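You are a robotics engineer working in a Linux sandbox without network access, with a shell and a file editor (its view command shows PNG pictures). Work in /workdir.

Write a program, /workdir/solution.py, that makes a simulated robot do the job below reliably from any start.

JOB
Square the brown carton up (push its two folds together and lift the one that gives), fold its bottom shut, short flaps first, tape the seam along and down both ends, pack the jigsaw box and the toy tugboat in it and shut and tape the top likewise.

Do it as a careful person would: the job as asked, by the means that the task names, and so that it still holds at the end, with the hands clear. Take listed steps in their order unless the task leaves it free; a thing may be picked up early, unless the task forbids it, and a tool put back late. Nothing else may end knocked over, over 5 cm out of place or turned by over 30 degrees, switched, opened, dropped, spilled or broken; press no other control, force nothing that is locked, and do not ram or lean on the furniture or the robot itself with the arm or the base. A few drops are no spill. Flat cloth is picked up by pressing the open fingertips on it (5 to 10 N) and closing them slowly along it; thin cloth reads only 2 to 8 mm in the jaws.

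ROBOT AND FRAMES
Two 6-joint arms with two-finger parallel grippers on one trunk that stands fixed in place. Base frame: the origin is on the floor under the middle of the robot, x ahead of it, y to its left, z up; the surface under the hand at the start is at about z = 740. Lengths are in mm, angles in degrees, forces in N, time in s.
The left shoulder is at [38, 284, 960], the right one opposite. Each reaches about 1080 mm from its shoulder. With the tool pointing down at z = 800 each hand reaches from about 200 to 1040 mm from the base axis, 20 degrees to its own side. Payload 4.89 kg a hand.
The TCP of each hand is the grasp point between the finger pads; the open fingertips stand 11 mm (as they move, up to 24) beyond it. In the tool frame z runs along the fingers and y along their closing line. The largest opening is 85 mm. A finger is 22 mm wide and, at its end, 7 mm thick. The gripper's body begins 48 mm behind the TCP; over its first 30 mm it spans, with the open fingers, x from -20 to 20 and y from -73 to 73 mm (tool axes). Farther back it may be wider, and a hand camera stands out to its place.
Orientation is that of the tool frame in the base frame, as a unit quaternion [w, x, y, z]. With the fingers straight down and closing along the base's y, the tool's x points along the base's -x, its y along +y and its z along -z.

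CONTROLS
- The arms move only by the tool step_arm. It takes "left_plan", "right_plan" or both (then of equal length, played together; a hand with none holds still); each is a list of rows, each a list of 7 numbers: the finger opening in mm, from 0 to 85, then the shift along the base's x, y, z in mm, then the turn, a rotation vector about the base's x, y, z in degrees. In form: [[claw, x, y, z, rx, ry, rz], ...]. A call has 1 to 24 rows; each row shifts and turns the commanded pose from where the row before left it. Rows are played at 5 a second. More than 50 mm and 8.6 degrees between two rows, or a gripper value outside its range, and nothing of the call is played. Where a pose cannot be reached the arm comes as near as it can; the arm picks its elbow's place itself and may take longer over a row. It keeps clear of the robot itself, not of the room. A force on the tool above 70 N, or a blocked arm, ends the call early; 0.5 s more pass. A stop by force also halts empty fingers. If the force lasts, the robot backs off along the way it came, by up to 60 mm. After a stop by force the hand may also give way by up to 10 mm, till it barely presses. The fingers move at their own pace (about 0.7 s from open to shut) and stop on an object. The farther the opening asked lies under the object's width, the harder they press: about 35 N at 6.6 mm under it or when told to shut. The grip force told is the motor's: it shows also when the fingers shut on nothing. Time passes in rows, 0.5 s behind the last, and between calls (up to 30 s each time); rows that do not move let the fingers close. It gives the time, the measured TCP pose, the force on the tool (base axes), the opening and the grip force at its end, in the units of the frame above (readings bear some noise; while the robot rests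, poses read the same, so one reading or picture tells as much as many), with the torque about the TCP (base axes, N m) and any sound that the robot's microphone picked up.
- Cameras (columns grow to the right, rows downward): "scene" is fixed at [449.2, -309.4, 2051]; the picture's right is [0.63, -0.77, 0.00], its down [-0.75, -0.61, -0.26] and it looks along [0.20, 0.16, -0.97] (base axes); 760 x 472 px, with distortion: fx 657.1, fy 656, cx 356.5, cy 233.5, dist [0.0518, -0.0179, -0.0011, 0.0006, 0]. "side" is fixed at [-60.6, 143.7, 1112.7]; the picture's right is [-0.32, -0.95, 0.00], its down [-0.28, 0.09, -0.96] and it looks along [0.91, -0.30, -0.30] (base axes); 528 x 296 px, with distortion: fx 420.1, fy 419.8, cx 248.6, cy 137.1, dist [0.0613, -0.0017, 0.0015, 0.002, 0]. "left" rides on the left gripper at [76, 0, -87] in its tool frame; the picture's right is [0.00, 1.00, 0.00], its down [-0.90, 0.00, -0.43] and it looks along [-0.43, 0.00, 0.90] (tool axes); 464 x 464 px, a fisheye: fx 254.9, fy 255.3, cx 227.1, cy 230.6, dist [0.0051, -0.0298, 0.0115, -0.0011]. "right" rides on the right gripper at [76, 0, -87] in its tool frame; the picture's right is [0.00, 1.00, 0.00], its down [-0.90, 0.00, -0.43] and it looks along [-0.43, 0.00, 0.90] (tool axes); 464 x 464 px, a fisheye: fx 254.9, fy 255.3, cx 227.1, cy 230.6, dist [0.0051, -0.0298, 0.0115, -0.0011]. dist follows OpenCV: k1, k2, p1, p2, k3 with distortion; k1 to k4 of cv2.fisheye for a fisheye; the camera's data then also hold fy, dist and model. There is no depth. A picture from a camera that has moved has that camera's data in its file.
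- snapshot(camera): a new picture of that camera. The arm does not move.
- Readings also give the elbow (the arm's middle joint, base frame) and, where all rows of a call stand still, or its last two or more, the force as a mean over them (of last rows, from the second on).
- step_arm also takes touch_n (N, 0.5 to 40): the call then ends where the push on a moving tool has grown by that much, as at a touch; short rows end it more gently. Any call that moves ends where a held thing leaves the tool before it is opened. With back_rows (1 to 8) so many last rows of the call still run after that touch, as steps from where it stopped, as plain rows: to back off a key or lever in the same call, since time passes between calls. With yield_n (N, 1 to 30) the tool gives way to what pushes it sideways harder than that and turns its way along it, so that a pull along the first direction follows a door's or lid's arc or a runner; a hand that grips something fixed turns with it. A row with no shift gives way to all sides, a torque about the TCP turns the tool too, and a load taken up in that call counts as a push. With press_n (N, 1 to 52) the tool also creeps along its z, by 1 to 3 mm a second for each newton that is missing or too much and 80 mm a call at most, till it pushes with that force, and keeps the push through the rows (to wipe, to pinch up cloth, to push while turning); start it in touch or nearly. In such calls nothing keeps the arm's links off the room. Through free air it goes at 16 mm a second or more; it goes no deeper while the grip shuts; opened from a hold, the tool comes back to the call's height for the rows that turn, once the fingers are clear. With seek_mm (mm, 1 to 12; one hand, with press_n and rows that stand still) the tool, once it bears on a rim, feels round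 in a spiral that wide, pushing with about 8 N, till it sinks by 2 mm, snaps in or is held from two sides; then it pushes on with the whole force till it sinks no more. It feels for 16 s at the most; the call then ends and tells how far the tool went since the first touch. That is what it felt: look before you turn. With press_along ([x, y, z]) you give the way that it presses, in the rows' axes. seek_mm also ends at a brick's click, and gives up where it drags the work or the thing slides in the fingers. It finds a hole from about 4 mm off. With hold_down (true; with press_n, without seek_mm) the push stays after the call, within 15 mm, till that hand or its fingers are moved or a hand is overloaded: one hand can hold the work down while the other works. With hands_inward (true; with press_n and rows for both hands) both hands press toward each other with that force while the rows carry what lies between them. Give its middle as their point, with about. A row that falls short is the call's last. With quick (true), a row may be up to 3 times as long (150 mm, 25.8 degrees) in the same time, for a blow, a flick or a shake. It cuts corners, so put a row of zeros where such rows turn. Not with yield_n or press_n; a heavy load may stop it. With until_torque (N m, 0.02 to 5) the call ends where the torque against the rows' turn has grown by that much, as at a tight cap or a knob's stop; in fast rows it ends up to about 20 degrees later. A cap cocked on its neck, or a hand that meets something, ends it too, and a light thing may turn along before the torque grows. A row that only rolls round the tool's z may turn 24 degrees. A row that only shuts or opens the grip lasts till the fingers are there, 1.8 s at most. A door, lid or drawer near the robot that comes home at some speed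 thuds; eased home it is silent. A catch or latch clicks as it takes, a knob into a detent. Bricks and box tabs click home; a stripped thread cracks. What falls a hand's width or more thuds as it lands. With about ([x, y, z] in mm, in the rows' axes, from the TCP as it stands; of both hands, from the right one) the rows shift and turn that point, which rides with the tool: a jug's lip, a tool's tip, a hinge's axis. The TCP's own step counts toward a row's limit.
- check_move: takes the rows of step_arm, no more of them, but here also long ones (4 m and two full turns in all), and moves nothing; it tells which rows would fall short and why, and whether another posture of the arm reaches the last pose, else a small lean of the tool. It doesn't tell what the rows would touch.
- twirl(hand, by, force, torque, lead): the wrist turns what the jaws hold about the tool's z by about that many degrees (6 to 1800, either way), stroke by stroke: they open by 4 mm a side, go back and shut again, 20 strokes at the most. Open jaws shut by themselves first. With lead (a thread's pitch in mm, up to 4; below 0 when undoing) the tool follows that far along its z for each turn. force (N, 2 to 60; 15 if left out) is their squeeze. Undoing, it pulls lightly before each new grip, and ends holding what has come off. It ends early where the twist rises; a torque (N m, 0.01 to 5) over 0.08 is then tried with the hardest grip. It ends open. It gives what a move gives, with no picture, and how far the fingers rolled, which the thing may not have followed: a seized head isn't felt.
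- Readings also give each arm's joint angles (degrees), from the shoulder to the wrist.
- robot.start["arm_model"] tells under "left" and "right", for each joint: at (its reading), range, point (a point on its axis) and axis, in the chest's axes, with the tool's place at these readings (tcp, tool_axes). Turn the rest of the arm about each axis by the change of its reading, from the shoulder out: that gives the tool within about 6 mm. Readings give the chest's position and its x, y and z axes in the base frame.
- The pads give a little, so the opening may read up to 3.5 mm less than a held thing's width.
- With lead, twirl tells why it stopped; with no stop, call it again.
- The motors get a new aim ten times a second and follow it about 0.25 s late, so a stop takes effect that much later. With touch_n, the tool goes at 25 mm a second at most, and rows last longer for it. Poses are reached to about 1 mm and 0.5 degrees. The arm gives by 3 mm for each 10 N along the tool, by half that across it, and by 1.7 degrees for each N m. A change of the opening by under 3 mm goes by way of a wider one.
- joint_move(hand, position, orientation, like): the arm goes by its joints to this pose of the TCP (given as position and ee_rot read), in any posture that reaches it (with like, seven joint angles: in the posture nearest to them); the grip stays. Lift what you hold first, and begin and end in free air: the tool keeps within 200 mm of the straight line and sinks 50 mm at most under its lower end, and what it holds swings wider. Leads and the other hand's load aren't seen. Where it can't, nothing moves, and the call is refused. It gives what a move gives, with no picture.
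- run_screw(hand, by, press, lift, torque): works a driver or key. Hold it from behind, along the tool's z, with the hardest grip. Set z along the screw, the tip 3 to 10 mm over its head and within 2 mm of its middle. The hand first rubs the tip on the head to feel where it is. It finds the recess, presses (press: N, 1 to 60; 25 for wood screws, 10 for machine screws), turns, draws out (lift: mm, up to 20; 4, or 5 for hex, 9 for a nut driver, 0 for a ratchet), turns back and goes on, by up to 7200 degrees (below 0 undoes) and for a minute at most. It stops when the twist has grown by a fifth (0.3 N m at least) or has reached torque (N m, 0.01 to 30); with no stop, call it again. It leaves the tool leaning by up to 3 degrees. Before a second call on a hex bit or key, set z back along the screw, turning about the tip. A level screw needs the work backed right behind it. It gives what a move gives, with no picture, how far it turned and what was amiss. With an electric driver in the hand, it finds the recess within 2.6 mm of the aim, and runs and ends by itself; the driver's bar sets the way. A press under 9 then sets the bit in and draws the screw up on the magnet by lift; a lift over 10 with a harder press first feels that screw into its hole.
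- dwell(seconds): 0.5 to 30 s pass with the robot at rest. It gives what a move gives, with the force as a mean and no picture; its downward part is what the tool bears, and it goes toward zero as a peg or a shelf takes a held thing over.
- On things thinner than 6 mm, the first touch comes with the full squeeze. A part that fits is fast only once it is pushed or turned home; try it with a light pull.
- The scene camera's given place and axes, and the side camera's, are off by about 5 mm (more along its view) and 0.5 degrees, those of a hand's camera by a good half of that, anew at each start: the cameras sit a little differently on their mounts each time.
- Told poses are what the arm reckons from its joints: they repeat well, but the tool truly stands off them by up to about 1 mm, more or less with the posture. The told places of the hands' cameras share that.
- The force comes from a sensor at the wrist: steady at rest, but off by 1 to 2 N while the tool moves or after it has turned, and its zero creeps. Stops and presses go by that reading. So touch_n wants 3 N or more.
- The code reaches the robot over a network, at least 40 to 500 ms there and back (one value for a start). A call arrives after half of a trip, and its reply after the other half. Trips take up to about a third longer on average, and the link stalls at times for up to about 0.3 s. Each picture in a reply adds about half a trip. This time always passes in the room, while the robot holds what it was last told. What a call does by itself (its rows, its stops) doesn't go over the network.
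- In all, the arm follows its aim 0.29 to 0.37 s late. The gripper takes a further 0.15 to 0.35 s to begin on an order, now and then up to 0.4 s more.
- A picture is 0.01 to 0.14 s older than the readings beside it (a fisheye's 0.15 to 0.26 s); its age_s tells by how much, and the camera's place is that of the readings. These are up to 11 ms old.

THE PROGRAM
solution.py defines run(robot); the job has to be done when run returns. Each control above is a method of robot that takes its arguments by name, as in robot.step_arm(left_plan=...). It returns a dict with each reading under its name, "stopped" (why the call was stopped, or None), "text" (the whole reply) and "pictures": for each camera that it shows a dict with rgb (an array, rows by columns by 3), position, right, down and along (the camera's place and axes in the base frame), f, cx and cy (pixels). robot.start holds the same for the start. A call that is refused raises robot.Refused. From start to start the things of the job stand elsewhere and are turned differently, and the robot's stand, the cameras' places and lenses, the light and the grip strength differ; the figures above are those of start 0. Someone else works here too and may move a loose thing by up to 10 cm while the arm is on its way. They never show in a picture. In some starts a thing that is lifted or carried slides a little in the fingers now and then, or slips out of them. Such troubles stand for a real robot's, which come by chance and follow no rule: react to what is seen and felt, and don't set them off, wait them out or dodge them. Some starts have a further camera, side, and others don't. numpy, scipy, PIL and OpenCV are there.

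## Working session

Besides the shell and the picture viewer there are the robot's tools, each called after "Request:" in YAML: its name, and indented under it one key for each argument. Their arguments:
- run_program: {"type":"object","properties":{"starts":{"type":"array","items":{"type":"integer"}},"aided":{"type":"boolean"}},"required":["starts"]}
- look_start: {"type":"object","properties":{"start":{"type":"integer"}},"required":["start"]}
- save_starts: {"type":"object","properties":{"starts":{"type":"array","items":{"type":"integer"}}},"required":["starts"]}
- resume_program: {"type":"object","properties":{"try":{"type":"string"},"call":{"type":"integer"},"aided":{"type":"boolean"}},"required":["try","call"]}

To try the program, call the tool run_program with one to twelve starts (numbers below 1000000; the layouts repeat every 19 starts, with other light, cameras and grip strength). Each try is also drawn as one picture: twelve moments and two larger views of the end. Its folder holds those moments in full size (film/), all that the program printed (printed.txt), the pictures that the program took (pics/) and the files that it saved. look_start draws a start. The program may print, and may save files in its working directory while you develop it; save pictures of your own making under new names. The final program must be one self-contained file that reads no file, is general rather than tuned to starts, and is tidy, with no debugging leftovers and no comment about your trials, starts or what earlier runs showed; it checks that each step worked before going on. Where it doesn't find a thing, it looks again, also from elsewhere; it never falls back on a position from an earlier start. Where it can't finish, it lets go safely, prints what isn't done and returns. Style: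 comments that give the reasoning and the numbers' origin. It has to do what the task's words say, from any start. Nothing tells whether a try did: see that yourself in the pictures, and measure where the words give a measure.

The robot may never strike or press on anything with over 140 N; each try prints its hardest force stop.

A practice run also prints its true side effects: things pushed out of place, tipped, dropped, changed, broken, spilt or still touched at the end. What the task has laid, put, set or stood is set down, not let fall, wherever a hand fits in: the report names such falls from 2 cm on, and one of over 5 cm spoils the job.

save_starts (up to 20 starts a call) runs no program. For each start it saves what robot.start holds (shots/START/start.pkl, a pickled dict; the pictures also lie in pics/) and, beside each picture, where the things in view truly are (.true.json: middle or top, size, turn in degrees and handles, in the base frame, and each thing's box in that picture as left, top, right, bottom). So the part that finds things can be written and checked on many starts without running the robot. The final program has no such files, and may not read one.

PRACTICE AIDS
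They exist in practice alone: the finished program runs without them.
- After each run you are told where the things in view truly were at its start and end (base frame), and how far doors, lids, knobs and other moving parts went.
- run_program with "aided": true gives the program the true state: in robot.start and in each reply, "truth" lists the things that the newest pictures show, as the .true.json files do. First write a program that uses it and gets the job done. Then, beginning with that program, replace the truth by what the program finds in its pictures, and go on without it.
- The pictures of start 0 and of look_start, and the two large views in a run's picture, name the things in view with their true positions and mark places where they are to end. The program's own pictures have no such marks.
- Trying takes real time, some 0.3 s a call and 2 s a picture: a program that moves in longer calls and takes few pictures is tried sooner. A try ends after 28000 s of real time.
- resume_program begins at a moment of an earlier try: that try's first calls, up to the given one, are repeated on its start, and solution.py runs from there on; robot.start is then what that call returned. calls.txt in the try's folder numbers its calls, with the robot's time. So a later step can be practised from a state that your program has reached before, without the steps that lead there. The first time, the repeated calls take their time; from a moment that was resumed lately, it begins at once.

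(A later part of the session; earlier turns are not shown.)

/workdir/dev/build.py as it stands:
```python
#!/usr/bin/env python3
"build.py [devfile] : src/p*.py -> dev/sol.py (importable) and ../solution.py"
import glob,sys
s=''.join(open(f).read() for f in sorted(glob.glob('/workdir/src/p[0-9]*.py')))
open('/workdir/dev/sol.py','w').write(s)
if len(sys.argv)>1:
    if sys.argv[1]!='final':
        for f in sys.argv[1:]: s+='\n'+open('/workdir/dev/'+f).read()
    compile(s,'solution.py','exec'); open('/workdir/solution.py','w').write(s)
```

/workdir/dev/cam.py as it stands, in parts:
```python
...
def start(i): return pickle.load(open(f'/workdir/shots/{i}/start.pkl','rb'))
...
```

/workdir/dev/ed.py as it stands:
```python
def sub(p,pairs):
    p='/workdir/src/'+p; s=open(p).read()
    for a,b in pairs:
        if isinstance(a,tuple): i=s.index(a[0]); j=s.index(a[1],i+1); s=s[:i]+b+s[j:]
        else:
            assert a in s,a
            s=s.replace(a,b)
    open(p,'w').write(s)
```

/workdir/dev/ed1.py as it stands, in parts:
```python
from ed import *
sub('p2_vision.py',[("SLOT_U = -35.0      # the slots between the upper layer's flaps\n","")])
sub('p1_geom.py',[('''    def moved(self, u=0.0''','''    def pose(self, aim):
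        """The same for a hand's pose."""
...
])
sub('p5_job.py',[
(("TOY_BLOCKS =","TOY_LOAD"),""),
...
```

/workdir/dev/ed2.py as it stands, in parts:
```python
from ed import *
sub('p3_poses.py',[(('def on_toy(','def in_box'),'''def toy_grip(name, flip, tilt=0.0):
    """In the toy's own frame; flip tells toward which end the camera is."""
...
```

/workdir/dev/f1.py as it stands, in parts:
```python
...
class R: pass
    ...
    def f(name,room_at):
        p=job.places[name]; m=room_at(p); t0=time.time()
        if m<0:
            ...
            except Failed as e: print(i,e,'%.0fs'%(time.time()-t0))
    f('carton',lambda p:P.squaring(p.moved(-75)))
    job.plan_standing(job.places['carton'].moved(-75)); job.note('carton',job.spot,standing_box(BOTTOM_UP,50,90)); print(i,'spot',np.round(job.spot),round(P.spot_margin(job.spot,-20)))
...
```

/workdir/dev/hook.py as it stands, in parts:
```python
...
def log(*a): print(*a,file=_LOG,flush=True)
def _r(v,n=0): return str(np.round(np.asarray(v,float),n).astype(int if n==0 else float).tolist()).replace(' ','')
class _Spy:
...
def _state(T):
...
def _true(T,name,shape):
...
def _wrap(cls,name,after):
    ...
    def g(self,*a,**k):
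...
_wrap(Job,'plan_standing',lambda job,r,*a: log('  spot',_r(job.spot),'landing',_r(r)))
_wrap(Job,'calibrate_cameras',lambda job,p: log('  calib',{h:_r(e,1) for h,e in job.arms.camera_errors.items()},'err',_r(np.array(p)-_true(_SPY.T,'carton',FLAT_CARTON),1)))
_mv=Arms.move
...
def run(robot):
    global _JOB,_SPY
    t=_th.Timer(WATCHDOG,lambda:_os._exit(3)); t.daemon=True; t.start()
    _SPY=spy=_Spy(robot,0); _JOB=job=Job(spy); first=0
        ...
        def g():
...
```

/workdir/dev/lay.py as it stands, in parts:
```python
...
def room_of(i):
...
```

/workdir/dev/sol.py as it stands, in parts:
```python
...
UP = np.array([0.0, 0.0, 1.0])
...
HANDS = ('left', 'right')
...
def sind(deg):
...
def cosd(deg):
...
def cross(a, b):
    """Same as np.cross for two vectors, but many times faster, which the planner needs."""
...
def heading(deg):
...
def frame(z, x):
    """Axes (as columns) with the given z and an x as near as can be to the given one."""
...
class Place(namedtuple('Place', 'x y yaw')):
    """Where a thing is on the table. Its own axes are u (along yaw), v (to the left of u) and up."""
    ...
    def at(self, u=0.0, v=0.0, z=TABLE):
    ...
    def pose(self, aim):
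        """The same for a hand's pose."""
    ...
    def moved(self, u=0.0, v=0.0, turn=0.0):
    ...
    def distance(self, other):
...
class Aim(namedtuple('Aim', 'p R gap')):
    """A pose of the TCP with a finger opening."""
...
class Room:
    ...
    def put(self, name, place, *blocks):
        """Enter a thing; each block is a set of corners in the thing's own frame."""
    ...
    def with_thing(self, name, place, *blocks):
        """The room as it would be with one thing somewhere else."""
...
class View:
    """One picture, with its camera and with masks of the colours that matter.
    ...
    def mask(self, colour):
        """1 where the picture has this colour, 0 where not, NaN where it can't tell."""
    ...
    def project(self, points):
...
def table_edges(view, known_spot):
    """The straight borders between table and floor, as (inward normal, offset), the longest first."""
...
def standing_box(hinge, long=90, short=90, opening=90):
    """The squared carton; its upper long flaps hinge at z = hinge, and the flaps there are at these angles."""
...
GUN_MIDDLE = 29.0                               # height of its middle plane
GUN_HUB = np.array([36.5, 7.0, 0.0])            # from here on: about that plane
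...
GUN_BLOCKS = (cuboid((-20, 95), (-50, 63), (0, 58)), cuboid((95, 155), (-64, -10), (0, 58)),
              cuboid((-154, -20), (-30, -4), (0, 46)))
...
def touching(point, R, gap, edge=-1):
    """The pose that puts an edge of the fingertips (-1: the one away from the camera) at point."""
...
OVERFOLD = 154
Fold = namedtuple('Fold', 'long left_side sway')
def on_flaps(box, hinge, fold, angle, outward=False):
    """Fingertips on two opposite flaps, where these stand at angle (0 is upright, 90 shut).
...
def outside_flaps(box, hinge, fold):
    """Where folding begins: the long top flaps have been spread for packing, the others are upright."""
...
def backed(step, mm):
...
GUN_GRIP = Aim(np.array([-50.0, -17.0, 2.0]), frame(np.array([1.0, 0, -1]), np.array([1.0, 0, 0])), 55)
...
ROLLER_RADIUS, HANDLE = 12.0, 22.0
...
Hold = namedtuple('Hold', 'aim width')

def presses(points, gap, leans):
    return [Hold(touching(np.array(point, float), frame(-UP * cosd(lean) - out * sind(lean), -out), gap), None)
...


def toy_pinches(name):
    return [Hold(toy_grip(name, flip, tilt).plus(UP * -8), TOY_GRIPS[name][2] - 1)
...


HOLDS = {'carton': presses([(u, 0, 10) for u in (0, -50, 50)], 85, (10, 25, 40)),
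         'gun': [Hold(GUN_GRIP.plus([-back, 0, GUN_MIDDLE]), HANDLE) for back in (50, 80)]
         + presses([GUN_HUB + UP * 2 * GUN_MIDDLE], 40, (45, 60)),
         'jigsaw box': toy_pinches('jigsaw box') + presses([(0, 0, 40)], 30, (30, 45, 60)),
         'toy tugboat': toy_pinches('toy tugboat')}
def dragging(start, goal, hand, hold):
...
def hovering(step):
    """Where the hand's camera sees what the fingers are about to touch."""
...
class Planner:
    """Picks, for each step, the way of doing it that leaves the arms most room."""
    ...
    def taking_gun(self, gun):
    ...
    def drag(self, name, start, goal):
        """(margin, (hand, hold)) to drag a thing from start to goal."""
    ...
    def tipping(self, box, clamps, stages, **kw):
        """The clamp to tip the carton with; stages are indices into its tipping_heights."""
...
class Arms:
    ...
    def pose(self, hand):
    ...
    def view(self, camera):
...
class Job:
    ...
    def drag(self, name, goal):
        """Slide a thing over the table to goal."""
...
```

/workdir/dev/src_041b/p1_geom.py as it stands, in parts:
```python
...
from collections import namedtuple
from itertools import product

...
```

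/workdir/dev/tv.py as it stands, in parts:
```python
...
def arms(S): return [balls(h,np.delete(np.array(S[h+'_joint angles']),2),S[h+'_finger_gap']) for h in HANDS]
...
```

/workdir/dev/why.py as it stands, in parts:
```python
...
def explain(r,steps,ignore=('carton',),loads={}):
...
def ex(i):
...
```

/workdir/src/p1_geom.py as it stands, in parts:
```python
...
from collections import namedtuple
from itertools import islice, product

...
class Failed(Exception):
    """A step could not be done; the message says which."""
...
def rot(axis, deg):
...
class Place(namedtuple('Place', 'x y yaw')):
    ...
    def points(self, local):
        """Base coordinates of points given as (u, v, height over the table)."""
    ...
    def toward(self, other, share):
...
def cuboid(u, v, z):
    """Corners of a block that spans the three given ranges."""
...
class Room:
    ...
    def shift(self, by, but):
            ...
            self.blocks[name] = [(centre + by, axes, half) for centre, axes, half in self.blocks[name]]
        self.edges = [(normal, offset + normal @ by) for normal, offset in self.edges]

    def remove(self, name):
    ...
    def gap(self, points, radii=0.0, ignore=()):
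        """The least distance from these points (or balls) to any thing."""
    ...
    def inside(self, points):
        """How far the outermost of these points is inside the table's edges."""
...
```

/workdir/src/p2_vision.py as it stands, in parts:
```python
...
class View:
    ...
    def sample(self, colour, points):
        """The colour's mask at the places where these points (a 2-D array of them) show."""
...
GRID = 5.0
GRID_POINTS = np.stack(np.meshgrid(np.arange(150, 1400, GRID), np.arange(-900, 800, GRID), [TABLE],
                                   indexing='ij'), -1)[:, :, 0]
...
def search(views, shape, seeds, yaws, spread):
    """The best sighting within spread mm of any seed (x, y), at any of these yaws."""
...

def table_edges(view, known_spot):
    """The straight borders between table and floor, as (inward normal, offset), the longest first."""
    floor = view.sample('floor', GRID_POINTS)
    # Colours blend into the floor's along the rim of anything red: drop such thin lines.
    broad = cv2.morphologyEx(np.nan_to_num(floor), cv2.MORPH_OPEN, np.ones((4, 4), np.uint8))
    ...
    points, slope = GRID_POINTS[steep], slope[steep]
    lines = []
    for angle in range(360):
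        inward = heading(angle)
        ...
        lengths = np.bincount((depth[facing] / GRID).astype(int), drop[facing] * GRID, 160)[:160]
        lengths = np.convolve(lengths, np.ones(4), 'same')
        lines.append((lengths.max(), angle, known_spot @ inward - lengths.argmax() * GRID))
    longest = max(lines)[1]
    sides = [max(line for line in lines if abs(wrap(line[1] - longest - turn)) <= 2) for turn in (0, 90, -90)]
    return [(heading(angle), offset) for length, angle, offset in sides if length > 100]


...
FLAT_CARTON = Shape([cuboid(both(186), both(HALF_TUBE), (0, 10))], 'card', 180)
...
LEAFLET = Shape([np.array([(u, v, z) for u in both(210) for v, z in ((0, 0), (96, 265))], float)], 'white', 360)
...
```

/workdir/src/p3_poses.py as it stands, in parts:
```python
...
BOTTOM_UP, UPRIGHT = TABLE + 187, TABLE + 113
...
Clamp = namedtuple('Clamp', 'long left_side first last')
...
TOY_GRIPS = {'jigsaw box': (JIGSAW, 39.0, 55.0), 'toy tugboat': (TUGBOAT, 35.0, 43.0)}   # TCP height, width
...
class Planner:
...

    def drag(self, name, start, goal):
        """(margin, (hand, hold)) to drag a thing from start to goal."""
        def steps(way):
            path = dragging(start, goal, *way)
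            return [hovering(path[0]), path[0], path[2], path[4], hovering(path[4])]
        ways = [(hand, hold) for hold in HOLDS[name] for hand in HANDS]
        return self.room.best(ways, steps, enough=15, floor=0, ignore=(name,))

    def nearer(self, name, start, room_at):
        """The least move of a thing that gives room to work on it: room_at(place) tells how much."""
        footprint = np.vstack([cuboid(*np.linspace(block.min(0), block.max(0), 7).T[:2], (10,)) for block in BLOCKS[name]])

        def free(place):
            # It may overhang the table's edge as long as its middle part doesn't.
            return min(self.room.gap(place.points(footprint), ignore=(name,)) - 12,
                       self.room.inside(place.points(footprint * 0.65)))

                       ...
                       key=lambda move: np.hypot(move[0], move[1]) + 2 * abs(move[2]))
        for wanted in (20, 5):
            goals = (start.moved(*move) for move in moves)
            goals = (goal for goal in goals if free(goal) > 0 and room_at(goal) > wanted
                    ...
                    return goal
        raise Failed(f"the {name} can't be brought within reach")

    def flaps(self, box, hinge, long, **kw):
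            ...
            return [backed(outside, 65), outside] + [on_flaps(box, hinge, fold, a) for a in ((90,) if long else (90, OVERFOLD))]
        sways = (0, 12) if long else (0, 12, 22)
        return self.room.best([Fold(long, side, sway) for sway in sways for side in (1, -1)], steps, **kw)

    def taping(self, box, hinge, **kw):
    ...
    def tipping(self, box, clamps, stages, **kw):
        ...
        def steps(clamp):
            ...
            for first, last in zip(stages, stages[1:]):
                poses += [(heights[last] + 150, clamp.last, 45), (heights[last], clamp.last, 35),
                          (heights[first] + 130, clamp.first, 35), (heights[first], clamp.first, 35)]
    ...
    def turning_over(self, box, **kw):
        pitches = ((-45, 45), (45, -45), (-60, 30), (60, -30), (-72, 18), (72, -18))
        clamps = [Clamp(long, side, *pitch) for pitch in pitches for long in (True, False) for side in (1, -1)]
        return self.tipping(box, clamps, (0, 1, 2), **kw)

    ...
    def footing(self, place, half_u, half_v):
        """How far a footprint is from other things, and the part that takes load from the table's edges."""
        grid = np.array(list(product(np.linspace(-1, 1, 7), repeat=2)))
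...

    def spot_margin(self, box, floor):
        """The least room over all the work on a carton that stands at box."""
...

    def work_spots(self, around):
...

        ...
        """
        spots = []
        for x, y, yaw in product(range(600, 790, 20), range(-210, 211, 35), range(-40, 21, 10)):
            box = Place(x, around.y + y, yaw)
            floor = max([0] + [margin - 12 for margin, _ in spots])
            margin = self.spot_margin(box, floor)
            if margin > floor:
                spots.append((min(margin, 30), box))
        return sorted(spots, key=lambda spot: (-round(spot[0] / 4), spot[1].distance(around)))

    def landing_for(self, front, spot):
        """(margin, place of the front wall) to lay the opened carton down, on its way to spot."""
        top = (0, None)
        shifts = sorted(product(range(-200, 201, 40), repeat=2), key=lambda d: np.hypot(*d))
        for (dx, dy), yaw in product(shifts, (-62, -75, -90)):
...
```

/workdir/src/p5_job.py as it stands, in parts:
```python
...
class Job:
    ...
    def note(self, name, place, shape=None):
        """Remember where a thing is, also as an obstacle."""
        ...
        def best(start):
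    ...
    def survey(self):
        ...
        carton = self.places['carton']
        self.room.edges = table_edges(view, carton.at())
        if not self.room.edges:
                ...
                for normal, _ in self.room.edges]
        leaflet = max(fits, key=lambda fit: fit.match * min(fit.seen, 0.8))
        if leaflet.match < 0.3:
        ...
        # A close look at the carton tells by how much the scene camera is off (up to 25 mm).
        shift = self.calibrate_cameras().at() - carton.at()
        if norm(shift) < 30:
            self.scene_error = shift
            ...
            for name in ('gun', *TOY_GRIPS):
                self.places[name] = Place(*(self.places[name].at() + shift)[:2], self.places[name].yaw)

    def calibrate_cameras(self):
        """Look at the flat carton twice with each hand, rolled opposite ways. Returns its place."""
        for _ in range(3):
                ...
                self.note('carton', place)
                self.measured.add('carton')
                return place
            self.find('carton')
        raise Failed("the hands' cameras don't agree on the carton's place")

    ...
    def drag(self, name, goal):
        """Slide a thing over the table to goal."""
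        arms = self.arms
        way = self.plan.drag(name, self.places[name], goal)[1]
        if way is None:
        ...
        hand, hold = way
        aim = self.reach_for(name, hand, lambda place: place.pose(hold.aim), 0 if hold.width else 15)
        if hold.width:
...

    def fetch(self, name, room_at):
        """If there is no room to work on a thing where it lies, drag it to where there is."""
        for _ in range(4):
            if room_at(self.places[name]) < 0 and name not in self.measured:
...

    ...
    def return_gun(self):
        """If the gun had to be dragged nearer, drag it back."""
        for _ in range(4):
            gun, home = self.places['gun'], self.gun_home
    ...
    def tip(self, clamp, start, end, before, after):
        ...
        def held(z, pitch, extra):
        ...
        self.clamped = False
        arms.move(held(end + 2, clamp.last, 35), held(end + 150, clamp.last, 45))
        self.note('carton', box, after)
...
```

View /workdir/pics/a.png

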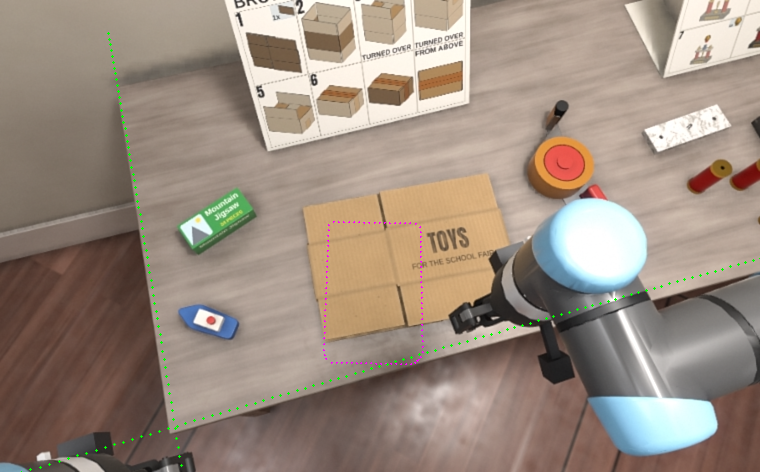

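```bash
cd /workdir/dev; cat > ed3.py <<'E'
from ed import *
sub('p3_poses.py',[("pitches = ((-45, 45), (45, -45), (-60, 30), (60, -30), (-72, 18), (72, -18))\n        clamps = [Clamp(long, side, *pitch) for pitch in pitches for long in (True, False) for side in (1, -1)]",
"clamps = [Clamp(long, side, way * first, way * (first - 90))\n                  for first in (45, 60, 72, 86) for way in (-1, 1) for long in (True, False) for side in (1, -1)]"),
("(0, 12) if long else (0, 12, 22)","(0, 12, 22) if long else (0, 12, 22, 30)")])
E
python3 ed3.py; ./build.py; cat > s8.py <<'E'
from why import *
r,d,P=ex(8)
def row(b): return [round(x) for x in (P.footing(b,114,79),P.taping(b,UPRIGHT,ignore=('carton',*TOY_GRIPS))[0],P.taping(b,BOTTOM_UP)[0],P.flaps(b,BOTTOM_UP,False)[0],P.flaps(b,BOTTOM_UP,True)[0],P.flaps(b,UPRIGHT,True)[0],P.flaps(b,UPRIGHT,False)[0],P.turning_over(b)[0])]
res=[]
for x,y,yaw in product(range(740,800,10),range(-300,30,35),range(-40,11,10)):
    b=Place(x,y,yaw)
    if P.footing(b,114,79)>-5: w=row(b); res.append((min(w),x,y,yaw,w))
res.sort(reverse=True)
for x in res[:8]: print(x)
b=Place(*res[0][1:4]); print(P.turning_over(b),P.flaps(b,BOTTOM_UP,False))
for i in range(19):
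    S=cam.start(i); V=View(S['pictures']['scene'],arms(S)); r2,d=room_of(i); print(i,[(round(np.degrees(np.arctan2(n[1],n[0]))),round(o)) for n,o in table_edges(V,d['brown carton'].at())],[(round(np.degrees(np.arctan2(n[1],n[0]))),round(o)) for n,o in r2.edges])
E
timeout 500 python3 s8.py
```

```text
(-19, 760, -125, -20, [9, 28, 36, 1, 22, 73, 18, -19])
(-19, 760, -160, -20, [10, 36, 36, 6, 4, 55, 6, -19])
(-19, 750, -90, -20, [-3, 36, 34, -1, 51, 99, 30, -19])
(-19, 750, -125, -20, [-1, 36, 36, 15, 35, 87, 18, -19])
(-19, 750, -160, -20, [0, 36, 36, 7, 17, 68, 7, -19])
(-19, 750, -195, -20, [2, 36, 36, -4, -3, 47, -4, -19])
(-20, 740, -125, -10, [-4, 36, 36, -20, 112, 120, -20, 37])
(-21, 750, -125, -10, [6, 36, 36, -21, 99, 118, -21, 25])
(np.float64(-19.042519616472305), Clamp(long=True, left_side=1, first=-86, last=4)) (np.float64(1.3452783237448216), Fold(long=False, left_side=-1, sway=12))
0 [(42, 233), (-49, 158)] [(42, 240), (-48, 173)]
1 [(-49, 160)] [(42, 241), (-48, 177)]
2 [(42, 204), (-49, 121)] [(42, 209), (-48, 140)]
3 [(-49, 165), (41, 253)] [(42, 241), (-48, 173)]
4 [(42, 341), (-49, 115)] [(42, 346), (-48, 133)]
5 [(42, 251), (-48, -11)] [(42, 268), (-48, -11)]
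6 [(-48, 41), (42, 253)] [(42, 238), (-48, 28)]
7 [(42, 238), (-48, 108)] [(42, 305), (-48, 93)]
8 [(-93, -288), (-3, 393)] [(-3, 649), (-93, -273)]
9 [(42, 229), (-49, 10)] [(42, 233), (-48, 36)]
10 [(-48, 160), (42, 307)] [(42, 313), (-48, 170)]
11 [(42, 203), (-49, 189)] [(42, 209), (-48, 211)]
12 [(-48, 136)] [(42, 209), (-48, 140)]
13 [(-48, 101), (42, 237)] [(42, 289), (-48, 91)]
14 [(-48, 3)] [(42, 273), (-48, 4)]
15 [(42, 269), (-48, 58)] [(42, 271), (-48, 60)]
16 [(87, -119), (-2, 279)] [(87, -104), (-3, 358)]
17 [(-48, 30), (42, 253)] [(42, 242), (-48, 37)]
18 [(42, 291), (-48, 134)] [(42, 279), (-48, 130)]
```

```bash
cd /workdir/dev; cat > s8.py <<'E'
from why import *
r,d,P=ex(8)
b=Place(755,-125,-20)
for first in (72,78):
  c=Clamp(True,1,-first,90-first); r.v=1; print(P.tipping(b,[c],(0,1,2))[0])
b=Place(750,-125,-10)
for side,sway in ((-1,12),(-1,22),(1,12),(1,22)):
  fold=Fold(False,side,sway); o=outside_flaps(b,BOTTOM_UP,fold); print(fold); explain(r,[backed(o,65),o,on_flaps(b,BOTTOM_UP,fold,90),on_flaps(b,BOTTOM_UP,fold,OVERFOLD)])
E
timeout 500 python3 s8.py
```

```text
  0 l q[14, 54, 45, 95, 58, -97] j90 tab215 obs170 self354 r q[-5, 26, 98, 133, 59, -72] j148 tab215 obs284 self287 aa166
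  1 left UNREACH [ 807.    8. 1013.] r q[-10, 25, 82, 96, 55, -79] j136 tab288 obs307 self310 aa220
  2 l q[12, 77, 8, 62, 61, -98] j-2 tab138 obs96 self374 r q[-9, 35, 92, 115, 55, -78] j136 tab138 obs217 self297 aa236
  3 l q[9, 47, 89, 204, 48, -95] j113 tab187 obs173 self292 r q[-2, 30, 124, 229, 75, -84] j98 tab184 obs322 self199 aa236
  4 l q[9, 60, 86, 216, 48, -95] j113 tab57 obs57 self276 r q[-2, 51, 122, 246, 75, -84] j80 tab54 obs263 self178 aa236
  5 left UNREACH [807.   8. 957.] r q[-10, 28, 87, 103, 55, -79] j136 tab232 obs266 self303 aa249
  6 l q[12, 76, 17, 71, 61, -98] j10 tab82 obs43 self372 r q[-9, 39, 93, 122, 55, -78] j136 tab82 obs198 self294 aa236
  7 l q[9, 48, 89, 206, 48, -95] j113 tab169 obs156 self289 r q[-2, 33, 124, 232, 75, -84] j98 tab166 obs314 self194 aa236
  8 l q[9, 62, 86, 217, 48, -95] j113 tab39 obs45 self274 r q[-2, 53, 121, 248, 75, -84] j74 tab36 obs258 self177 aa236
-1000.0
  0 l q[14, 54, 45, 95, 58, -97] j90 tab215 obs170 self354 r q[-5, 26, 98, 133, 59, -72] j148 tab215 obs284 self287 aa166
  1 left UNREACH [ 806.    8. 1014.] r q[-10, 22, 87, 104, 56, -78] j139 tab291 obs311 self304 aa221
  2 l q[12, 66, 30, 79, 60, -99] j37 tab141 obs97 self366 r q[-9, 33, 96, 124, 56, -77] j139 tab141 obs221 self290 aa236
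  3 l q[9, 50, 87, 213, 47, -93] j112 tab161 obs165 self279 r q[-2, 34, 124, 238, 76, -86] j100 tab160 obs309 self187 aa236
  4 l q[9, 63, 84, 224, 47, -93] j112 tab31 obs50 self265 r q[-2, 54, 120, 254, 76, -86] j58 tab30 obs263 self172 aa236
  5 l q[12, 67, 14, 64, 60, -100] j5 tab235 obs171 self373 r q[-10, 25, 92, 111, 56, -78] j139 tab235 obs270 self297 aa256
  6 l q[12, 68, 34, 85, 60, -99] j48 tab85 obs42 self363 r q[-9, 38, 98, 131, 56, -77] j139 tab85 obs203 self288 aa236
  7 l q[9, 51, 87, 215, 47, -93] j112 tab143 obs148 self276 r q[-2, 37, 124, 240, 76, -86] j99 tab142 obs301 self183 aa236
  8 l q[9, 65, 83, 225, 47, -93] j112 tab13 obs40 self264 r q[-2, 57, 119, 255, 76, -86] j53 tab12 obs258 self172 aa236
-1000.0
Fold(long=False, left_side=-1, sway=12)
  0 l q[35, 29, 69, 108, 95, 25] j181 tab360 obs351 self328 r q[10, 61, 9, 74, 91, -160] j-1 tab366 obs250 self374 aa92
  1 l q[35, 32, 73, 115, 95, 24] j181 tab296 obs303 self323 r q[10, 57, 27, 88, 91, -160] j30 tab301 obs215 self367 aa106
  2 l q[32, 43, 62, 115, 94, 22] j170 tab250 obs248 self336 r q[12, 44, 58, 106, 91, -159] j49 tab250 obs238 self341 aa-12
  3 l q[33, 44, 68, 122, 94, 22] j182 tab203 obs228 self329 r q[11, 48, 59, 110, 91, -159] j48 tab204 obs216 self340 aa8
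Fold(long=False, left_side=-1, sway=22)
  0 l q[36, 28, 72, 112, 96, 25] j178 tab358 obs351 self324 r q[11, 45, 43, 101, 95, -159] j47 tab363 obs283 self356 aa87
  1 l q[35, 31, 76, 119, 96, 25] j178 tab295 obs303 self319 r q[11, 48, 47, 108, 95, -160] j46 tab300 obs240 self353 aa88
  2 l q[33, 42, 65, 119, 95, 22] j179 tab250 obs248 self333 r q[13, 40, 69, 122, 95, -158] j52 tab250 obs238 self328 aa-42
  3 l q[33, 43, 70, 126, 95, 23] j179 tab202 obs228 self326 r q[12, 44, 69, 126, 95, -158] j50 tab201 obs216 self327 aa-26
Fold(long=False, left_side=1, sway=12)
  0 left UNREACH [ 883. -148. 1063.] r q[21, 13, 91, 113, 96, 30] j178 tab360 obs351 self298
  1 left UNREACH [ 887. -149.  998.] r q[20, 17, 96, 122, 96, 30] j178 tab296 obs303 self291
  2 left UNREACH [ 813. -136.  947.] r q[17, 27, 89, 126, 95, 27] j180 tab250 obs248 self300
  3 left UNREACH [ 826. -138.  901.] r q[17, 29, 94, 132, 95, 27] j180 tab203 obs228 self293
Fold(long=False, left_side=1, sway=22)
  0 left UNREACH [ 867. -146. 1062.] r q[22, 12, 93, 117, 97, 31] j174 tab358 obs351 self294
  1 left UNREACH [ 883. -148.  999.] r q[21, 16, 98, 126, 97, 30] j174 tab295 obs303 self288
  2 l q[29, 64, 24, 101, 95, -161] j22 tab250 obs238 self369 r q[17, 26, 91, 129, 96, 27] j177 tab250 obs248 self298 aa-48
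  3 l q[29, 68, 23, 104, 95, -161] j21 tab201 obs216 self369 r q[18, 28, 96, 136, 96, 27] j176 tab202 obs228 self291 aa-30
```

```bash
cd /workdir/dev; cat > ed4.py <<'E'
from ed import *
sub('p3_poses.py',[("(heights[last] + 150, clamp.last, 45)","(heights[last] + 60, clamp.last, 50)"),
("(0, 12, 22) if long else (0, 12, 22, 30)","(0, 8, 14, 22)"),
("        sways = (0, 8, 14, 22)\n        return self.room.best([Fold(long, side, sway) for sway in sways for side in (1, -1)], steps, **kw)",
 "        return self.room.best([Fold(long, side, sway) for sway in (0, 8, 14, 22) for side in (1, -1)], steps, **kw)"),
(("        spots = []\n","    def landing_for"),'''        spots = []
        for fine in (1, 2):     # in a tight place, search again on a finer grid
            for x, y, yaw in product(range(600, 790, 20 // fine), range(-210, 211, 35), range(-40, 21, 10 // fine)):
                box = Place(x, around.y + y, yaw)
                floor = max([0] + [margin - 12 for margin, _ in spots])
                margin = self.spot_margin(box, floor)
                if margin > floor:
                    spots.append((min(margin, 30), box))
            if any(margin > 12 for margin, _ in spots):
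                break
        return sorted(spots, key=lambda spot: (-round(spot[0] / 4), spot[1].distance(around)))

''')])
sub('p5_job.py',[("held(end + 150, clamp.last, 45)","held(end + 60, clamp.last, 50)")])
sub('p2_vision.py',[('''        lengths = np.convolve(lengths, np.ones(4), 'same')
''','''        lengths = np.convolve(lengths, np.ones(4), 'same')
        # Glare on the floor has borders too; the table ends no farther out than where floor first shows.
        ahead = (np.abs(bare @ heading(angle + 90)) < 120) & (bare @ inward > 0)
        area = np.cumsum(np.bincount((bare[ahead] @ inward / GRID).astype(int), minlength=160)[:160]) * GRID ** 2
        lengths[area > 240 * 30] = 0
'''),("    lines = []\n","    bare = known_spot - GRID_POINTS[broad > 0.5]\n    lines = []\n")])
E
python3 ed4.py; ./build.py; cat > s8.py <<'E'
from why import *
for i in range(19):
    S=cam.start(i); V=View(S['pictures']['scene'],arms(S)); r2,d=room_of(i); print(i,[(round(np.degrees(np.arctan2(n[1],n[0]))),round(o)) for n,o in table_edges(V,d['brown carton'].at())],end=' ')
E
timeout 200 python3 s8.py; echo; timeout 350 python3 f1.py 8 10 16 5 13 17
```

```text
0 [(42, 233), (-49, 158)] 1 [(-49, 160)] 2 [(42, 204), (-49, 121)] 3 [(-49, 165), (41, 253)] 4 [(42, 341), (-49, 115)] 5 [(42, 251), (-48, -11)] 6 [(-48, 41), (42, 253)] 7 [(42, 238), (-48, 108)] 8 [(-93, -288), (-3, 393)] 9 [(42, 229), (-49, 10)] 10 [(-48, 160), (42, 307)] 11 [(42, 203), (-49, 189)] 12 [(-48, 136)] 13 [(-48, 101), (42, 237)] 14 [(-48, 3)] 15 [(42, 269), (-48, 58)] 16 [(87, -119), (-2, 279)] 17 [(-48, 30), (42, 253)] 18 [(42, 291), (-48, 134)] 
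8 carton m-1000 [ 821. -250.  -98.] -> [ 787. -205.  -98.] m21 drag m65 right None [-8.  0. 23.] lean 10 0sTraceback (most recent call last):
  File "/workdir/dev/f1.py", line 13, in <module>
    job.plan_standing(job.places['carton'].moved(-75)); job.note('carton',job.spot,standing_box(BOTTOM_UP,50,90)); print(i,'spot',np.round(job.spot),round(P.spot_margin(job.spot,-20)))
    ~~~~~~~~~~~~~~~~~^^^^^^^^^^^^^^^^^^^^^^^^^^^^^^^^^
  File "/workdir/dev/sol.py", line 1632, in plan_standing
    for margin, spot in self.work_spots()[:4]:
                        ~~~~~~~~~~~~~~~^^
  File "/workdir/dev/sol.py", line 1626, in work_spots
    raise Failed('there is no room on the table to work on the carton')
sol.Failed: there is no room on the table to work on the carton
```

```bash
cd /workdir/dev; cat > s8.py <<'E'
from why import *
L=[]
for i in (8,16,7,13):
    S=cam.start(i); V=View(S['pictures']['scene'],arms(S)); m=V.mask('floor'); im=np.array(S['pictures']['scene']['rgb'])//2; im[...,0]+=(np.nan_to_num(m)*127).astype(np.uint8); im[np.isnan(m),2]+=100
    r2,d=room_of(i)
    for n,o in table_edges(V,d['brown carton'].at()):
        for x,y in V.project(np.array([n*o+cross(UP,n)*k+UP*740 for k in range(-1500,1500,15)])): cv2.circle(im,(int(x),int(y)),2,(0,255,0),-1)
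    L.append(cv2.resize(im,(608,378)))
cv2.imwrite('/workdir/pics/a.png',np.vstack([np.hstack(L[:2]),np.hstack(L[2:])])[...,::-1])
r,d,P=ex(8)
def row(b): return [round(x) for x in (P.footing(b,114,79),P.taping(b,UPRIGHT,ignore=('carton',*TOY_GRIPS))[0],P.taping(b,BOTTOM_UP)[0],P.flaps(b,BOTTOM_UP,False)[0],P.flaps(b,BOTTOM_UP,True)[0],P.flaps(b,UPRIGHT,True)[0],P.flaps(b,UPRIGHT,False)[0],P.turning_over(b)[0])]
res=[]
for x,y,yaw in product(range(740,780,10),range(-200,-60,35),range(-25,-4,5)):
    b=Place(x,y,yaw)
    if P.footing(b,114,79)>-5: w=row(b); res.append((min(w),x,y,yaw,w))
res.sort(reverse=True)
for x in res[:5]: print(x)
E
timeout 300 python3 s8.py
```

```text
(-3, 750, -95, -20, [-3, 36, 31, 11, 49, 101, 15, -1])
(-3, 740, -200, -10, [0, 21, 26, -3, 69, 93, -3, 36])
(-4, 740, -165, -10, [-2, 30, 36, -4, 90, 121, 5, 37])
(-4, 740, -200, -15, [-4, 28, 36, 12, 38, 75, 12, 2])
(-11, 750, -95, -15, [0, 36, 36, -11, 81, 102, 4, 36])
```

View /workdir/pics/a.png

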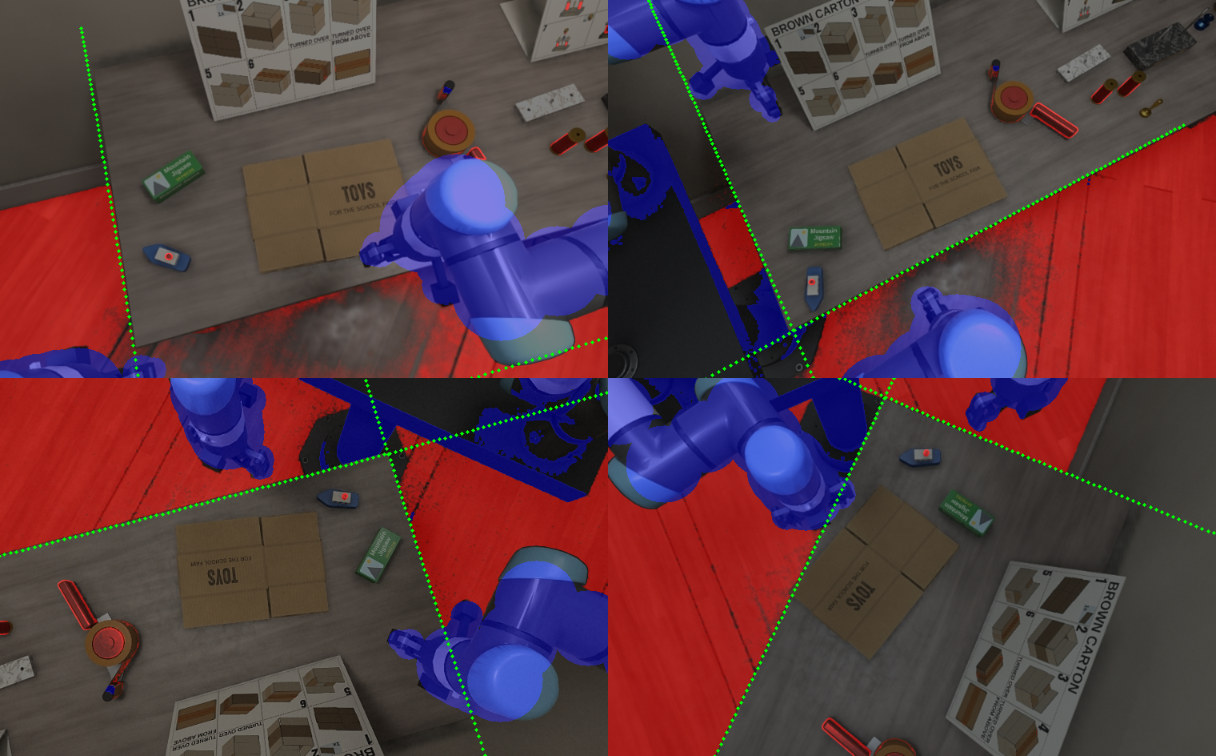

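```bash
cd /workdir/dev; cat > ed5.py <<'E'
from ed import *
sub('p3_poses.py',[(('''        """How far a footprint is from other things''','    def spot_margin'),'''        """How far a footprint is from other things, and the points that take load from the table's edges."""
        grid = cuboid(np.linspace(-half_u, half_u, 7), np.linspace(-half_v, half_v, 7), (15,))
        loaded = 0.77 * np.array([(half_u, 0, 0), (-half_u, 0, 0), (0, half_v, 0), (0, -half_v, 0)])
        return min(self.room.gap(place.points(grid), ignore=('carton',)) - 10, self.room.inside(place.points(loaded)) - 8)

''')])
sub('p2_vision.py',[("def table_edges(view, known_spot):","def table_edges(views, known_spot):"),
("    floor = view.sample('floor', GRID_POINTS)\n","    # Glare hides the floor in places, but where any view has it there is no table.\n    floor = np.fmax.reduce([view.sample('floor', GRID_POINTS) for view in views])\n")])
sub('p1_geom.py',[("        self.edges = [(normal, offset + normal @ by) for normal, offset in self.edges]\n","")])
sub('p5_job.py',[(("        self.room.edges = table_edges(view, carton.at())","        leaflet = max("),'''        edges = table_edges([view], carton.at())
        if not edges:
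            raise Failed("can't make out the table's edge")
        # The leaflet stands square to the table, behind the carton.
        fits = [search([view], LEAFLET, [(carton.at() + 290 * normal)[:2]], [np.degrees(np.arctan2(-normal[0], normal[1]))], 200)
                for normal in (rot(UP, turn) @ edges[0][0] for turn in (0, 90, -90))]
'''),
("        shift = self.calibrate_cameras().at() - carton.at()\n","        close_views = self.calibrate_cameras()\n        shift = self.places['carton'].at() - carton.at()\n"),
('''                self.places[name] = Place(*(self.places[name].at() + shift)[:2], self.places[name].yaw)
''','''                self.places[name] = Place(*(self.places[name].at() + shift)[:2], self.places[name].yaw)
        view.eye = view.eye + self.scene_error
        self.room.edges = table_edges([view, *close_views], self.places['carton'].at())
'''),
("rolled opposite ways. Returns its place.","rolled opposite ways. Returns the views."),
("                self.measured.add('carton')\n                return place\n","                self.measured.add('carton')\n                return every\n")])
s=open('hook.py').read()
s=s.replace("lambda job,p: log('  calib',{h:_r(e,1) for h,e in job.arms.camera_errors.items()},'err',_r(np.array(p)-_true(_SPY.T,'carton',FLAT_CARTON),1)))",
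"lambda job,p: log('  calib err',_true(_SPY.T,'carton',FLAT_CARTON) and _r(np.array(job.places['carton'])-_true(_SPY.T,'carton',FLAT_CARTON),1)))\n"
"_wrap(Job,'survey',lambda job,p: log('  edges',[(round(np.degrees(np.arctan2(n[1],n[0]))),round(o)) for n,o in job.room.edges],'leaflet',_r(job.room.blocks['leaflet'][0][0]),'true',_SPY.T.get('leaflet') and _r(_SPY.T['leaflet']['centre']),'shift',_r(job.scene_error)))\n"
"_wrap(Job,'gun_in_hand',lambda job,p: log('  gun in hand',_r(np.nan_to_num(p,posinf=999),1)))\n"
"_wrap(Job,'drag',lambda job,p,n,g: log('  dragged',n,'goal',_r(g),'now',_r(job.places[n])))\n"
"_wrap(Job,'let_go',lambda job,p: log('  let go',_state(_SPY.T)))\n"
"_sample=View.sample\n"
"def _s(self,c,p):\n    r=_sample(self,c,p); f=sys._getframe(1).f_code.co_name\n    if f=='check_tape': log(f'  tape#{_SPY.n} missing {(r<0.5).mean():.2f} unknown {np.isnan(r).mean():.2f}')\n    if f=='in_carton': log(f'  toy area {np.nansum(r)*25:.0f}')\n    return r\nView.sample=_s")
s=s.replace("WATCHDOG,lambda","WATCHDOG,lambda")
open('hook.py','w').write(s)
E
python3 ed5.py; ./build.py; timeout 500 python3 f1.py 8 10 16 5 13 17; grep -n "leaflet" -r ../shots/0/pics/*scene.true.json | head -3
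```

```text
8 carton m-1000 [ 821. -250.  -98.] -> [ 787. -205.  -98.] m21 drag m65 right None [-8.  0. 23.] lean 10 0s
8 spot [ 740. -170.  -15.] 5
8 jigsaw box m-1000 [991.  71. -72.] -> [877.  34. -52.] m21 drag m28 left None [-2. -0. 64.] lean 30 0s
10 spot [ 660. -101.  -20.] 34
10 the gun can't be brought within reach 4s
16 carton m-1000 [751.  37.  -6.] -> [729.  19. -46.] m27 drag m65 left None [-8.  0. 23.] lean 10 0s
16 spot [640. -16. -30.] 33
16 the gun can't be brought within reach 5s
5 carton m-1 [619. -20. -64.] -> [646. -30. -64.] m27 drag m65 left None [-8.  0. 23.] lean 10 0s
5 spot [600. -30. -10.] 34
13 carton m-2 [ 654. -126.  -63.] -> [ 690. -152.  -63.] m35 drag m65 right None [-8.  0. 23.] lean 10 0s
13 spot [ 680. -117.  -20.] 34
17 carton m-5 [664. -15. -27.] -> [681. -69. -67.] m43 drag m65 left None [-8.  0. 23.] lean 10 0s
17 spot [660. -69. -10.] 33
```

```bash
cd /workdir/dev; cat > g16.py <<'E'
from why import *
for i,goal in ((10,None),(16,None)):
    r,d,P=ex(i); g=d['red tape gun']
    print(i,g)
    best=[]
    for hold in HOLDS['gun']:
        for h in HANDS:
            s={h:g.pose(hold.aim)}; m=r.margin([s],ignore=('gun',)); m2=r.margin([hovering(s)],ignore=('gun',))
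            if m>-100: best.append((round(m),round(m2),h,hold.width,np.round(hold.aim.p).tolist(),round(np.degrees(np.arccos(-hold.aim.R[2,2])))))
    print(sorted(best,key=lambda x:-x[0])[:6])
    for lean in (45,55,65):
      for a in (-110,-135):
        for flip in (1,-1):
          aim=g.pose(Aim(np.array([a,-17,31.]),frame(np.array([sind(lean),0,-cosd(lean)]),np.array([flip*1.,0,flip*.01])),55)); print(lean,a,flip,[round(r.margin([{h:aim}],ignore=('gun',))) for h in HANDS],end=' | ')
    print()
    for lean in (45,55,65):
      res=[]
      for az in range(0,360,5):
        for side in (1,-1):
          out=heading(az); aim=touching(g.points(GUN_HUB+UP*58),frame(-UP*cosd(lean)-out*sind(lean),-out*side),40,-side)
          res+=[(round(r.margin([{h:aim}],ignore=('gun',))),h,az,side) for h in HANDS]
      print(lean,sorted(res,reverse=True)[:3],[x for x in sorted(res,reverse=True) if x[3]==1][:2])
E
timeout 300 python3 g16.py
```

```text
10 Place(x=np.float64(1174.1690576202532), y=np.float64(-299.7853045468354), yaw=np.float64(43.5485303849681))
[]
45 -110 1 [-1000, -1000] | 45 -110 -1 [-1000, -1000] | 45 -135 1 [-1000, 0] | 45 -135 -1 [-1000, 0] | 55 -110 1 [-1000, -1000] | 55 -110 -1 [-1000, -1000] | 55 -135 1 [-1000, 8] | 55 -135 -1 [-1000, 1] | 65 -110 1 [-1000, -1000] | 65 -110 -1 [-1000, -1000] | 65 -135 1 [-1000, -2] | 65 -135 -1 [-1000, -19] | 
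45 [(-1000, 'right', 355, 1), (-1000, 'right', 355, -1), (-1000, 'right', 350, 1)] [(-1000, 'right', 355, 1), (-1000, 'right', 350, 1)]
55 [(-1000, 'right', 355, 1), (-1000, 'right', 355, -1), (-1000, 'right', 350, 1)] [(-1000, 'right', 355, 1), (-1000, 'right', 350, 1)]
65 [(-1000, 'right', 355, 1), (-1000, 'right', 355, -1), (-1000, 'right', 350, 1)] [(-1000, 'right', 355, 1), (-1000, 'right', 350, 1)]
16 Place(x=np.float64(1103.9384884), y=np.float64(78.72848599999998), yaw=np.float64(112.11910825090749))
[(-2, 21, 'left', None, [40.0, 19.0, 77.0], 60), (-10, 3, 'left', None, [42.0, 12.0, 80.0], 45), (-10, -10, 'left', None, [40.0, 13.0, 80.0], 45), (-12, -11, 'left', None, [43.0, 18.0, 77.0], 60), (-28, -33, 'left', None, [45.0, 16.0, 77.0], 60), (-48, -48, 'left', None, [47.0, 13.0, 77.0], 60)]
45 -110 1 [-1000, -1000] | 45 -110 -1 [-1000, -1000] | 45 -135 1 [-1000, -1000] | 45 -135 -1 [-1000, -1000] | 55 -110 1 [-1000, -1000] | 55 -110 -1 [-1000, -1000] | 55 -135 1 [-1000, -1000] | 55 -135 -1 [-1000, -1000] | 65 -110 1 [-1000, -1000] | 65 -110 -1 [-1000, -1000] | 65 -135 1 [-1000, -1000] | 65 -135 -1 [-1000, -1000] | 
45 [(4, 'left', 165, -1), (1, 'left', 170, -1), (-1, 'left', 165, 1)] [(-1, 'left', 165, 1), (-2, 'left', 160, 1)]
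55 [(17, 'left', 175, -1), (11, 'left', 170, -1), (10, 'left', 180, -1)] [(6, 'left', 180, 1), (0, 'left', 185, 1)]
65 [(12, 'left', 180, -1), (10, 'left', 175, -1), (1, 'left', 185, 1)] [(1, 'left', 185, 1), (1, 'left', 180, 1)]
```

```bash
cd /workdir/dev; cat > ed6.py <<'E'
from ed import *
sub('p3_poses.py',[(("def presses(","def toy_pinches"),'''def presses(points, gap, leans, ahead=0):
    """Leaning any way, with the camera on the upper side, and so many mm ahead of the points."""
    return [Hold(touching(point + out * ahead, frame(-UP * cosd(lean) - out * sind(lean), -out), gap), None)
            for lean in leans for point in points for out in map(heading, range(0, 360, 10))]


'''),
(("         'gun': [Hold(","         'jigsaw box': toy_p"),'''         'gun': [Hold(Aim(np.array([u, GUN_GRIP.p[1], GUN_MIDDLE + 3]), rot(heading(90), -10) @ GUN_GRIP.R, 55), HANDLE)
                 for u in (-100, -130, -148)] + presses([GUN_HUB + UP * 2 * GUN_MIDDLE], 34, (55,), 17),
''')])
E
python3 ed6.py; ./build.py; python3 -c "
from sol import *
print(HOLDS['gun'][0].aim.R[:,2])"; timeout 500 python3 f1.py 10 16
```

```text
[ 8.19152044e-01 -6.86079364e-18 -5.73576436e-01]
10 spot [ 660. -101.  -20.] 34
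10 gun m-1000 [1174. -300.   44.] -> [1118. -298.   34.] m28 drag m22 right 22.0 [-148.  -17.   32.] lean 55 0s
16 carton m-1000 [751.  37.  -6.] -> [729.  19. -46.] m27 drag m65 left None [-8.  0. 23.] lean 10 0s
16 spot [640. -16. -30.] 33
16 the gun can't be brought within reach 5s
```

```bash
cd /workdir/dev; cat > g16.py <<'E'
from why import *
r,d,P=ex(16); g=d['red tape gun']; spot=Place(640,-16,-30); r.put('carton',spot,np.vstack(standing_box(BOTTOM_UP,50,90).parts)); print(d['leaflet'])
res=[]
for m in product(range(-260, 261, 20), range(-260, 261, 20), (0, -20, -40, -60,-80)):
    q=g.moved(*m); t=P.taking_gun(q)
    if t>5:
        fp=np.vstack([cuboid(*np.linspace(b.min(0), b.max(0), 7).T[:2], (10,)) for b in GUN_BLOCKS])
        res.append((round(np.hypot(m[0],m[1])+2*abs(m[2])),m,np.round(q).tolist(),round(t),round(r.gap(q.points(fp),ignore=('gun',))),round(r.inside(q.points(fp*.65)))))
res.sort()
for x in res[:60:4]:
    q=Place(*x[2]); print(x,round(Planner(r.with_thing('gun',q,*GUN_BLOCKS)).spot_margin(spot,-15)),round(P.drag('gun',g,q)[0]))
for hold in HOLDS['gun']:
    s={'left':g.pose(hold.aim)}
    if r.margin([s],ignore=('gun',))>0:
        path=dragging(g,Place(*res[0][2]),'left',hold); explain(r,[hovering(path[0]),path[0],path[2],path[4],hovering(path[4])],('gun',))
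E
timeout 300 python3 g16.py
```

```text
Place(x=np.float64(855.6508194091366), y=np.float64(319.9359733986586), yaw=-3)
(200, (0, 80, -60), [1030.0, 49.0, 52.0], 11, 148, 113) 33 0
(209, (-40, 80, -60), [1045.0, 12.0, 52.0], 7, 184, 77) 33 0
(220, (0, 140, -40), [974.0, 26.0, 72.0], 33, 134, 79) 33 0
(222, (-20, 100, -60), [1019.0, 23.0, 52.0], 40, 174, 86) 33 0
(226, (40, 140, -40), [959.0, 63.0, 72.0], 37, 104, 115) 33 0
(232, (-40, 60, -80), [1063.0, 19.0, 32.0], 15, 169, 105) 33 0
(237, (80, 180, -20), [907.0, 85.0, 92.0], 6, 72, 137) 33 0
(241, (-80, 140, -40), [1004.0, -48.0, 72.0], 17, 166, 7) 33 0
(241, (20, 200, -20), [911.0, 22.0, 92.0], 27, 72, 74) 33 0
(244, (-40, 200, -20), [934.0, -34.0, 92.0], 11, 92, 20) 33 0
(245, (40, 160, -40), [941.0, 56.0, 72.0], 55, 112, 107) 33 0
(248, (-80, 100, -60), [1041.0, -33.0, 52.0], 32, 202, 32) 33 0
(251, (60, 160, -40), [933.0, 74.0, 72.0], 43, 94, 125) 33 0
(255, (80, 200, -20), [889.0, 78.0, 92.0], 36, 77, 128) 25 0
(260, (-80, 60, -80), [1078.0, -18.0, 32.0], 16, 199, 69) 33 0
  0 l q[14, 63, 56, 173, 103, -170] j14 tab175 obs31 self343
  1 l q[13, 83, 27, 164, 102, -171] j11 tab89 obs47 self367
  2 l q[6, 77, 41, 170, 72, 167] j25 tab90 obs-33 self358
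  3 l q[1, 81, 28, 147, 46, 138] j33 tab94 obs-48 self367
  4 l q[-4, 64, 51, 148, 44, 133] j102 tab181 obs-48 self349
  0 l q[18, 67, 48, 166, 114, -162] j40 tab178 obs-8 self351
  1 l q[15, 89, 15, 155, 112, -163] j6 tab91 obs39 self373
  2 l q[8, 76, 42, 173, 82, 174] j2 tab88 obs-1 self357
  3 l q[2, 78, 37, 160, 54, 150] j59 tab94 obs-48 self361
  4 l q[-1, 60, 59, 163, 52, 146] j86 tab181 obs-48 self339
```

```bash
cd /workdir/dev; python3 -c "
import cam
m=cam.start(0)['arm_model']['left']
print([ (j['range']) for j in (m['joints'] if 'joints' in m else m)])" 2>&1 | tail -1
cat > ed7.py <<'E'
from ed import *
sub('p3_poses.py',[(("    def drag(self, name, start, goal):","    def nearer"),'''    def drag(self, name, start, goal):
        """(place, hand, hold) to drag a thing from start to goal, or as far toward it as one hold serves."""
        ways = [(hand, hold) for hold in HOLDS[name] for hand in HANDS]
        for share, turn in ((1, 1), (0.6, 0.6), (0.6, 0.3), (0.35, 0.35), (0.35, 0), (0.2, 0.2)):
            end = start.toward(goal, share)._replace(yaw=start.toward(goal, turn).yaw)

            def steps(way):
                path = dragging(start, end, *way)
                return [hovering(path[0]), path[0], path[2], path[4], hovering(path[4])]
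            way = self.room.best(ways, steps, enough=15, floor=0, ignore=(name,))[1]
            if way:
                return end, *way
        raise Failed(f'neither hand can drag the {name}')

'''),
(("        for wanted in (20, 5):\n            goals","        raise Failed(f\"the {name} can't be b"),'''        for wanted, move in product((20, 5), moves):
            goal = start.moved(*move)
            if (free(goal) > 0 and room_at(goal) > wanted
                    and all(free(start.toward(goal, k)) >= least for k in (0.25, 0.5, 0.75))):
                return goal
''')])
sub('p1_geom.py',[("from itertools import islice, product","from itertools import product")])
sub('p5_job.py',[(("        way = self.plan.drag(name, self.places[name], goal)[1]","        aim = self.reach_for"),"        goal, hand, hold = self.plan.drag(name, self.places[name], goal)\n"),
('"""Slide a thing over the table to goal."""','"""Slide a thing over the table to goal, or a part of the way."""'),
('''drag it to where there is."""
        for _ in range(4):''','''drag it to where there is."""
        for _ in range(7):'''),
('''drag it back."""
        for _ in range(4):''','''drag it back."""
        for _ in range(7):''')])
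s=open('f1.py').read()
a=s.index("        p=job.places[name]; m="); b=s.index("    f('carton'")
s=s[:a]+'''        home=job.places[name]
        for back in (0,1):
          for _ in range(7):
            p=job.places[name]; m=room_at(p); t0=time.time()
            if (m>=0 if not back else name!='gun' or p.distance(home)<25 and abs(p.yaw-home.yaw)<14): break
            try: g=home if back else P.nearer(name,p,room_at); e,h,ho=P.drag(name,p,g); print(i,name,'m%.0f'%m,np.round(p),'->',np.round(e),'of',np.round(g),h,ho.width,np.round(ho.aim.p),'lean %.0f'%np.degrees(np.arccos(-ho.aim.R[2,2])),'%.0fs'%(time.time()-t0),flush=True); job.note(name,e)
            except Failed as e: print(i,e,'%.0fs'%(time.time()-t0)); break
'''+s[b:]
open('f1.py','w').write(s)
E
python3 ed7.py; ./build.py; timeout 500 python3 f1.py 10 16
```

```text
TypeError: string indices must be integers, not 'str'
10 spot [ 660. -101.  -20.] 34
10 gun m-1000 [1174. -300.   44.] -> [1118. -298.   34.] of [1118. -298.   34.] right 22.0 [-148.  -17.   32.] lean 55 0s
10 gun m28 [1118. -298.   34.] -> [1174. -300.   44.] of [1174. -300.   44.] right 22.0 [-148.  -17.   32.] lean 55 0s
16 carton m-1000 [751.  37.  -6.] -> [729.  19. -46.] of [729.  19. -46.] left None [-8.  0. 23.] lean 10 0s
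16 spot [640. -16. -30.] 33
16 gun m-1000 [1104.   79.  112.] -> [1072.   66.  112.] of [1011.   41.   52.] left None [46. 34. 79.] lean 55 1s
16 neither hand can drag the gun 0s
16 gun m-1000 [1072.   66.  112.] -> [1104.   79.  112.] of [1104.   79.  112.] left None [46. 34. 79.] lean 55 0s
```

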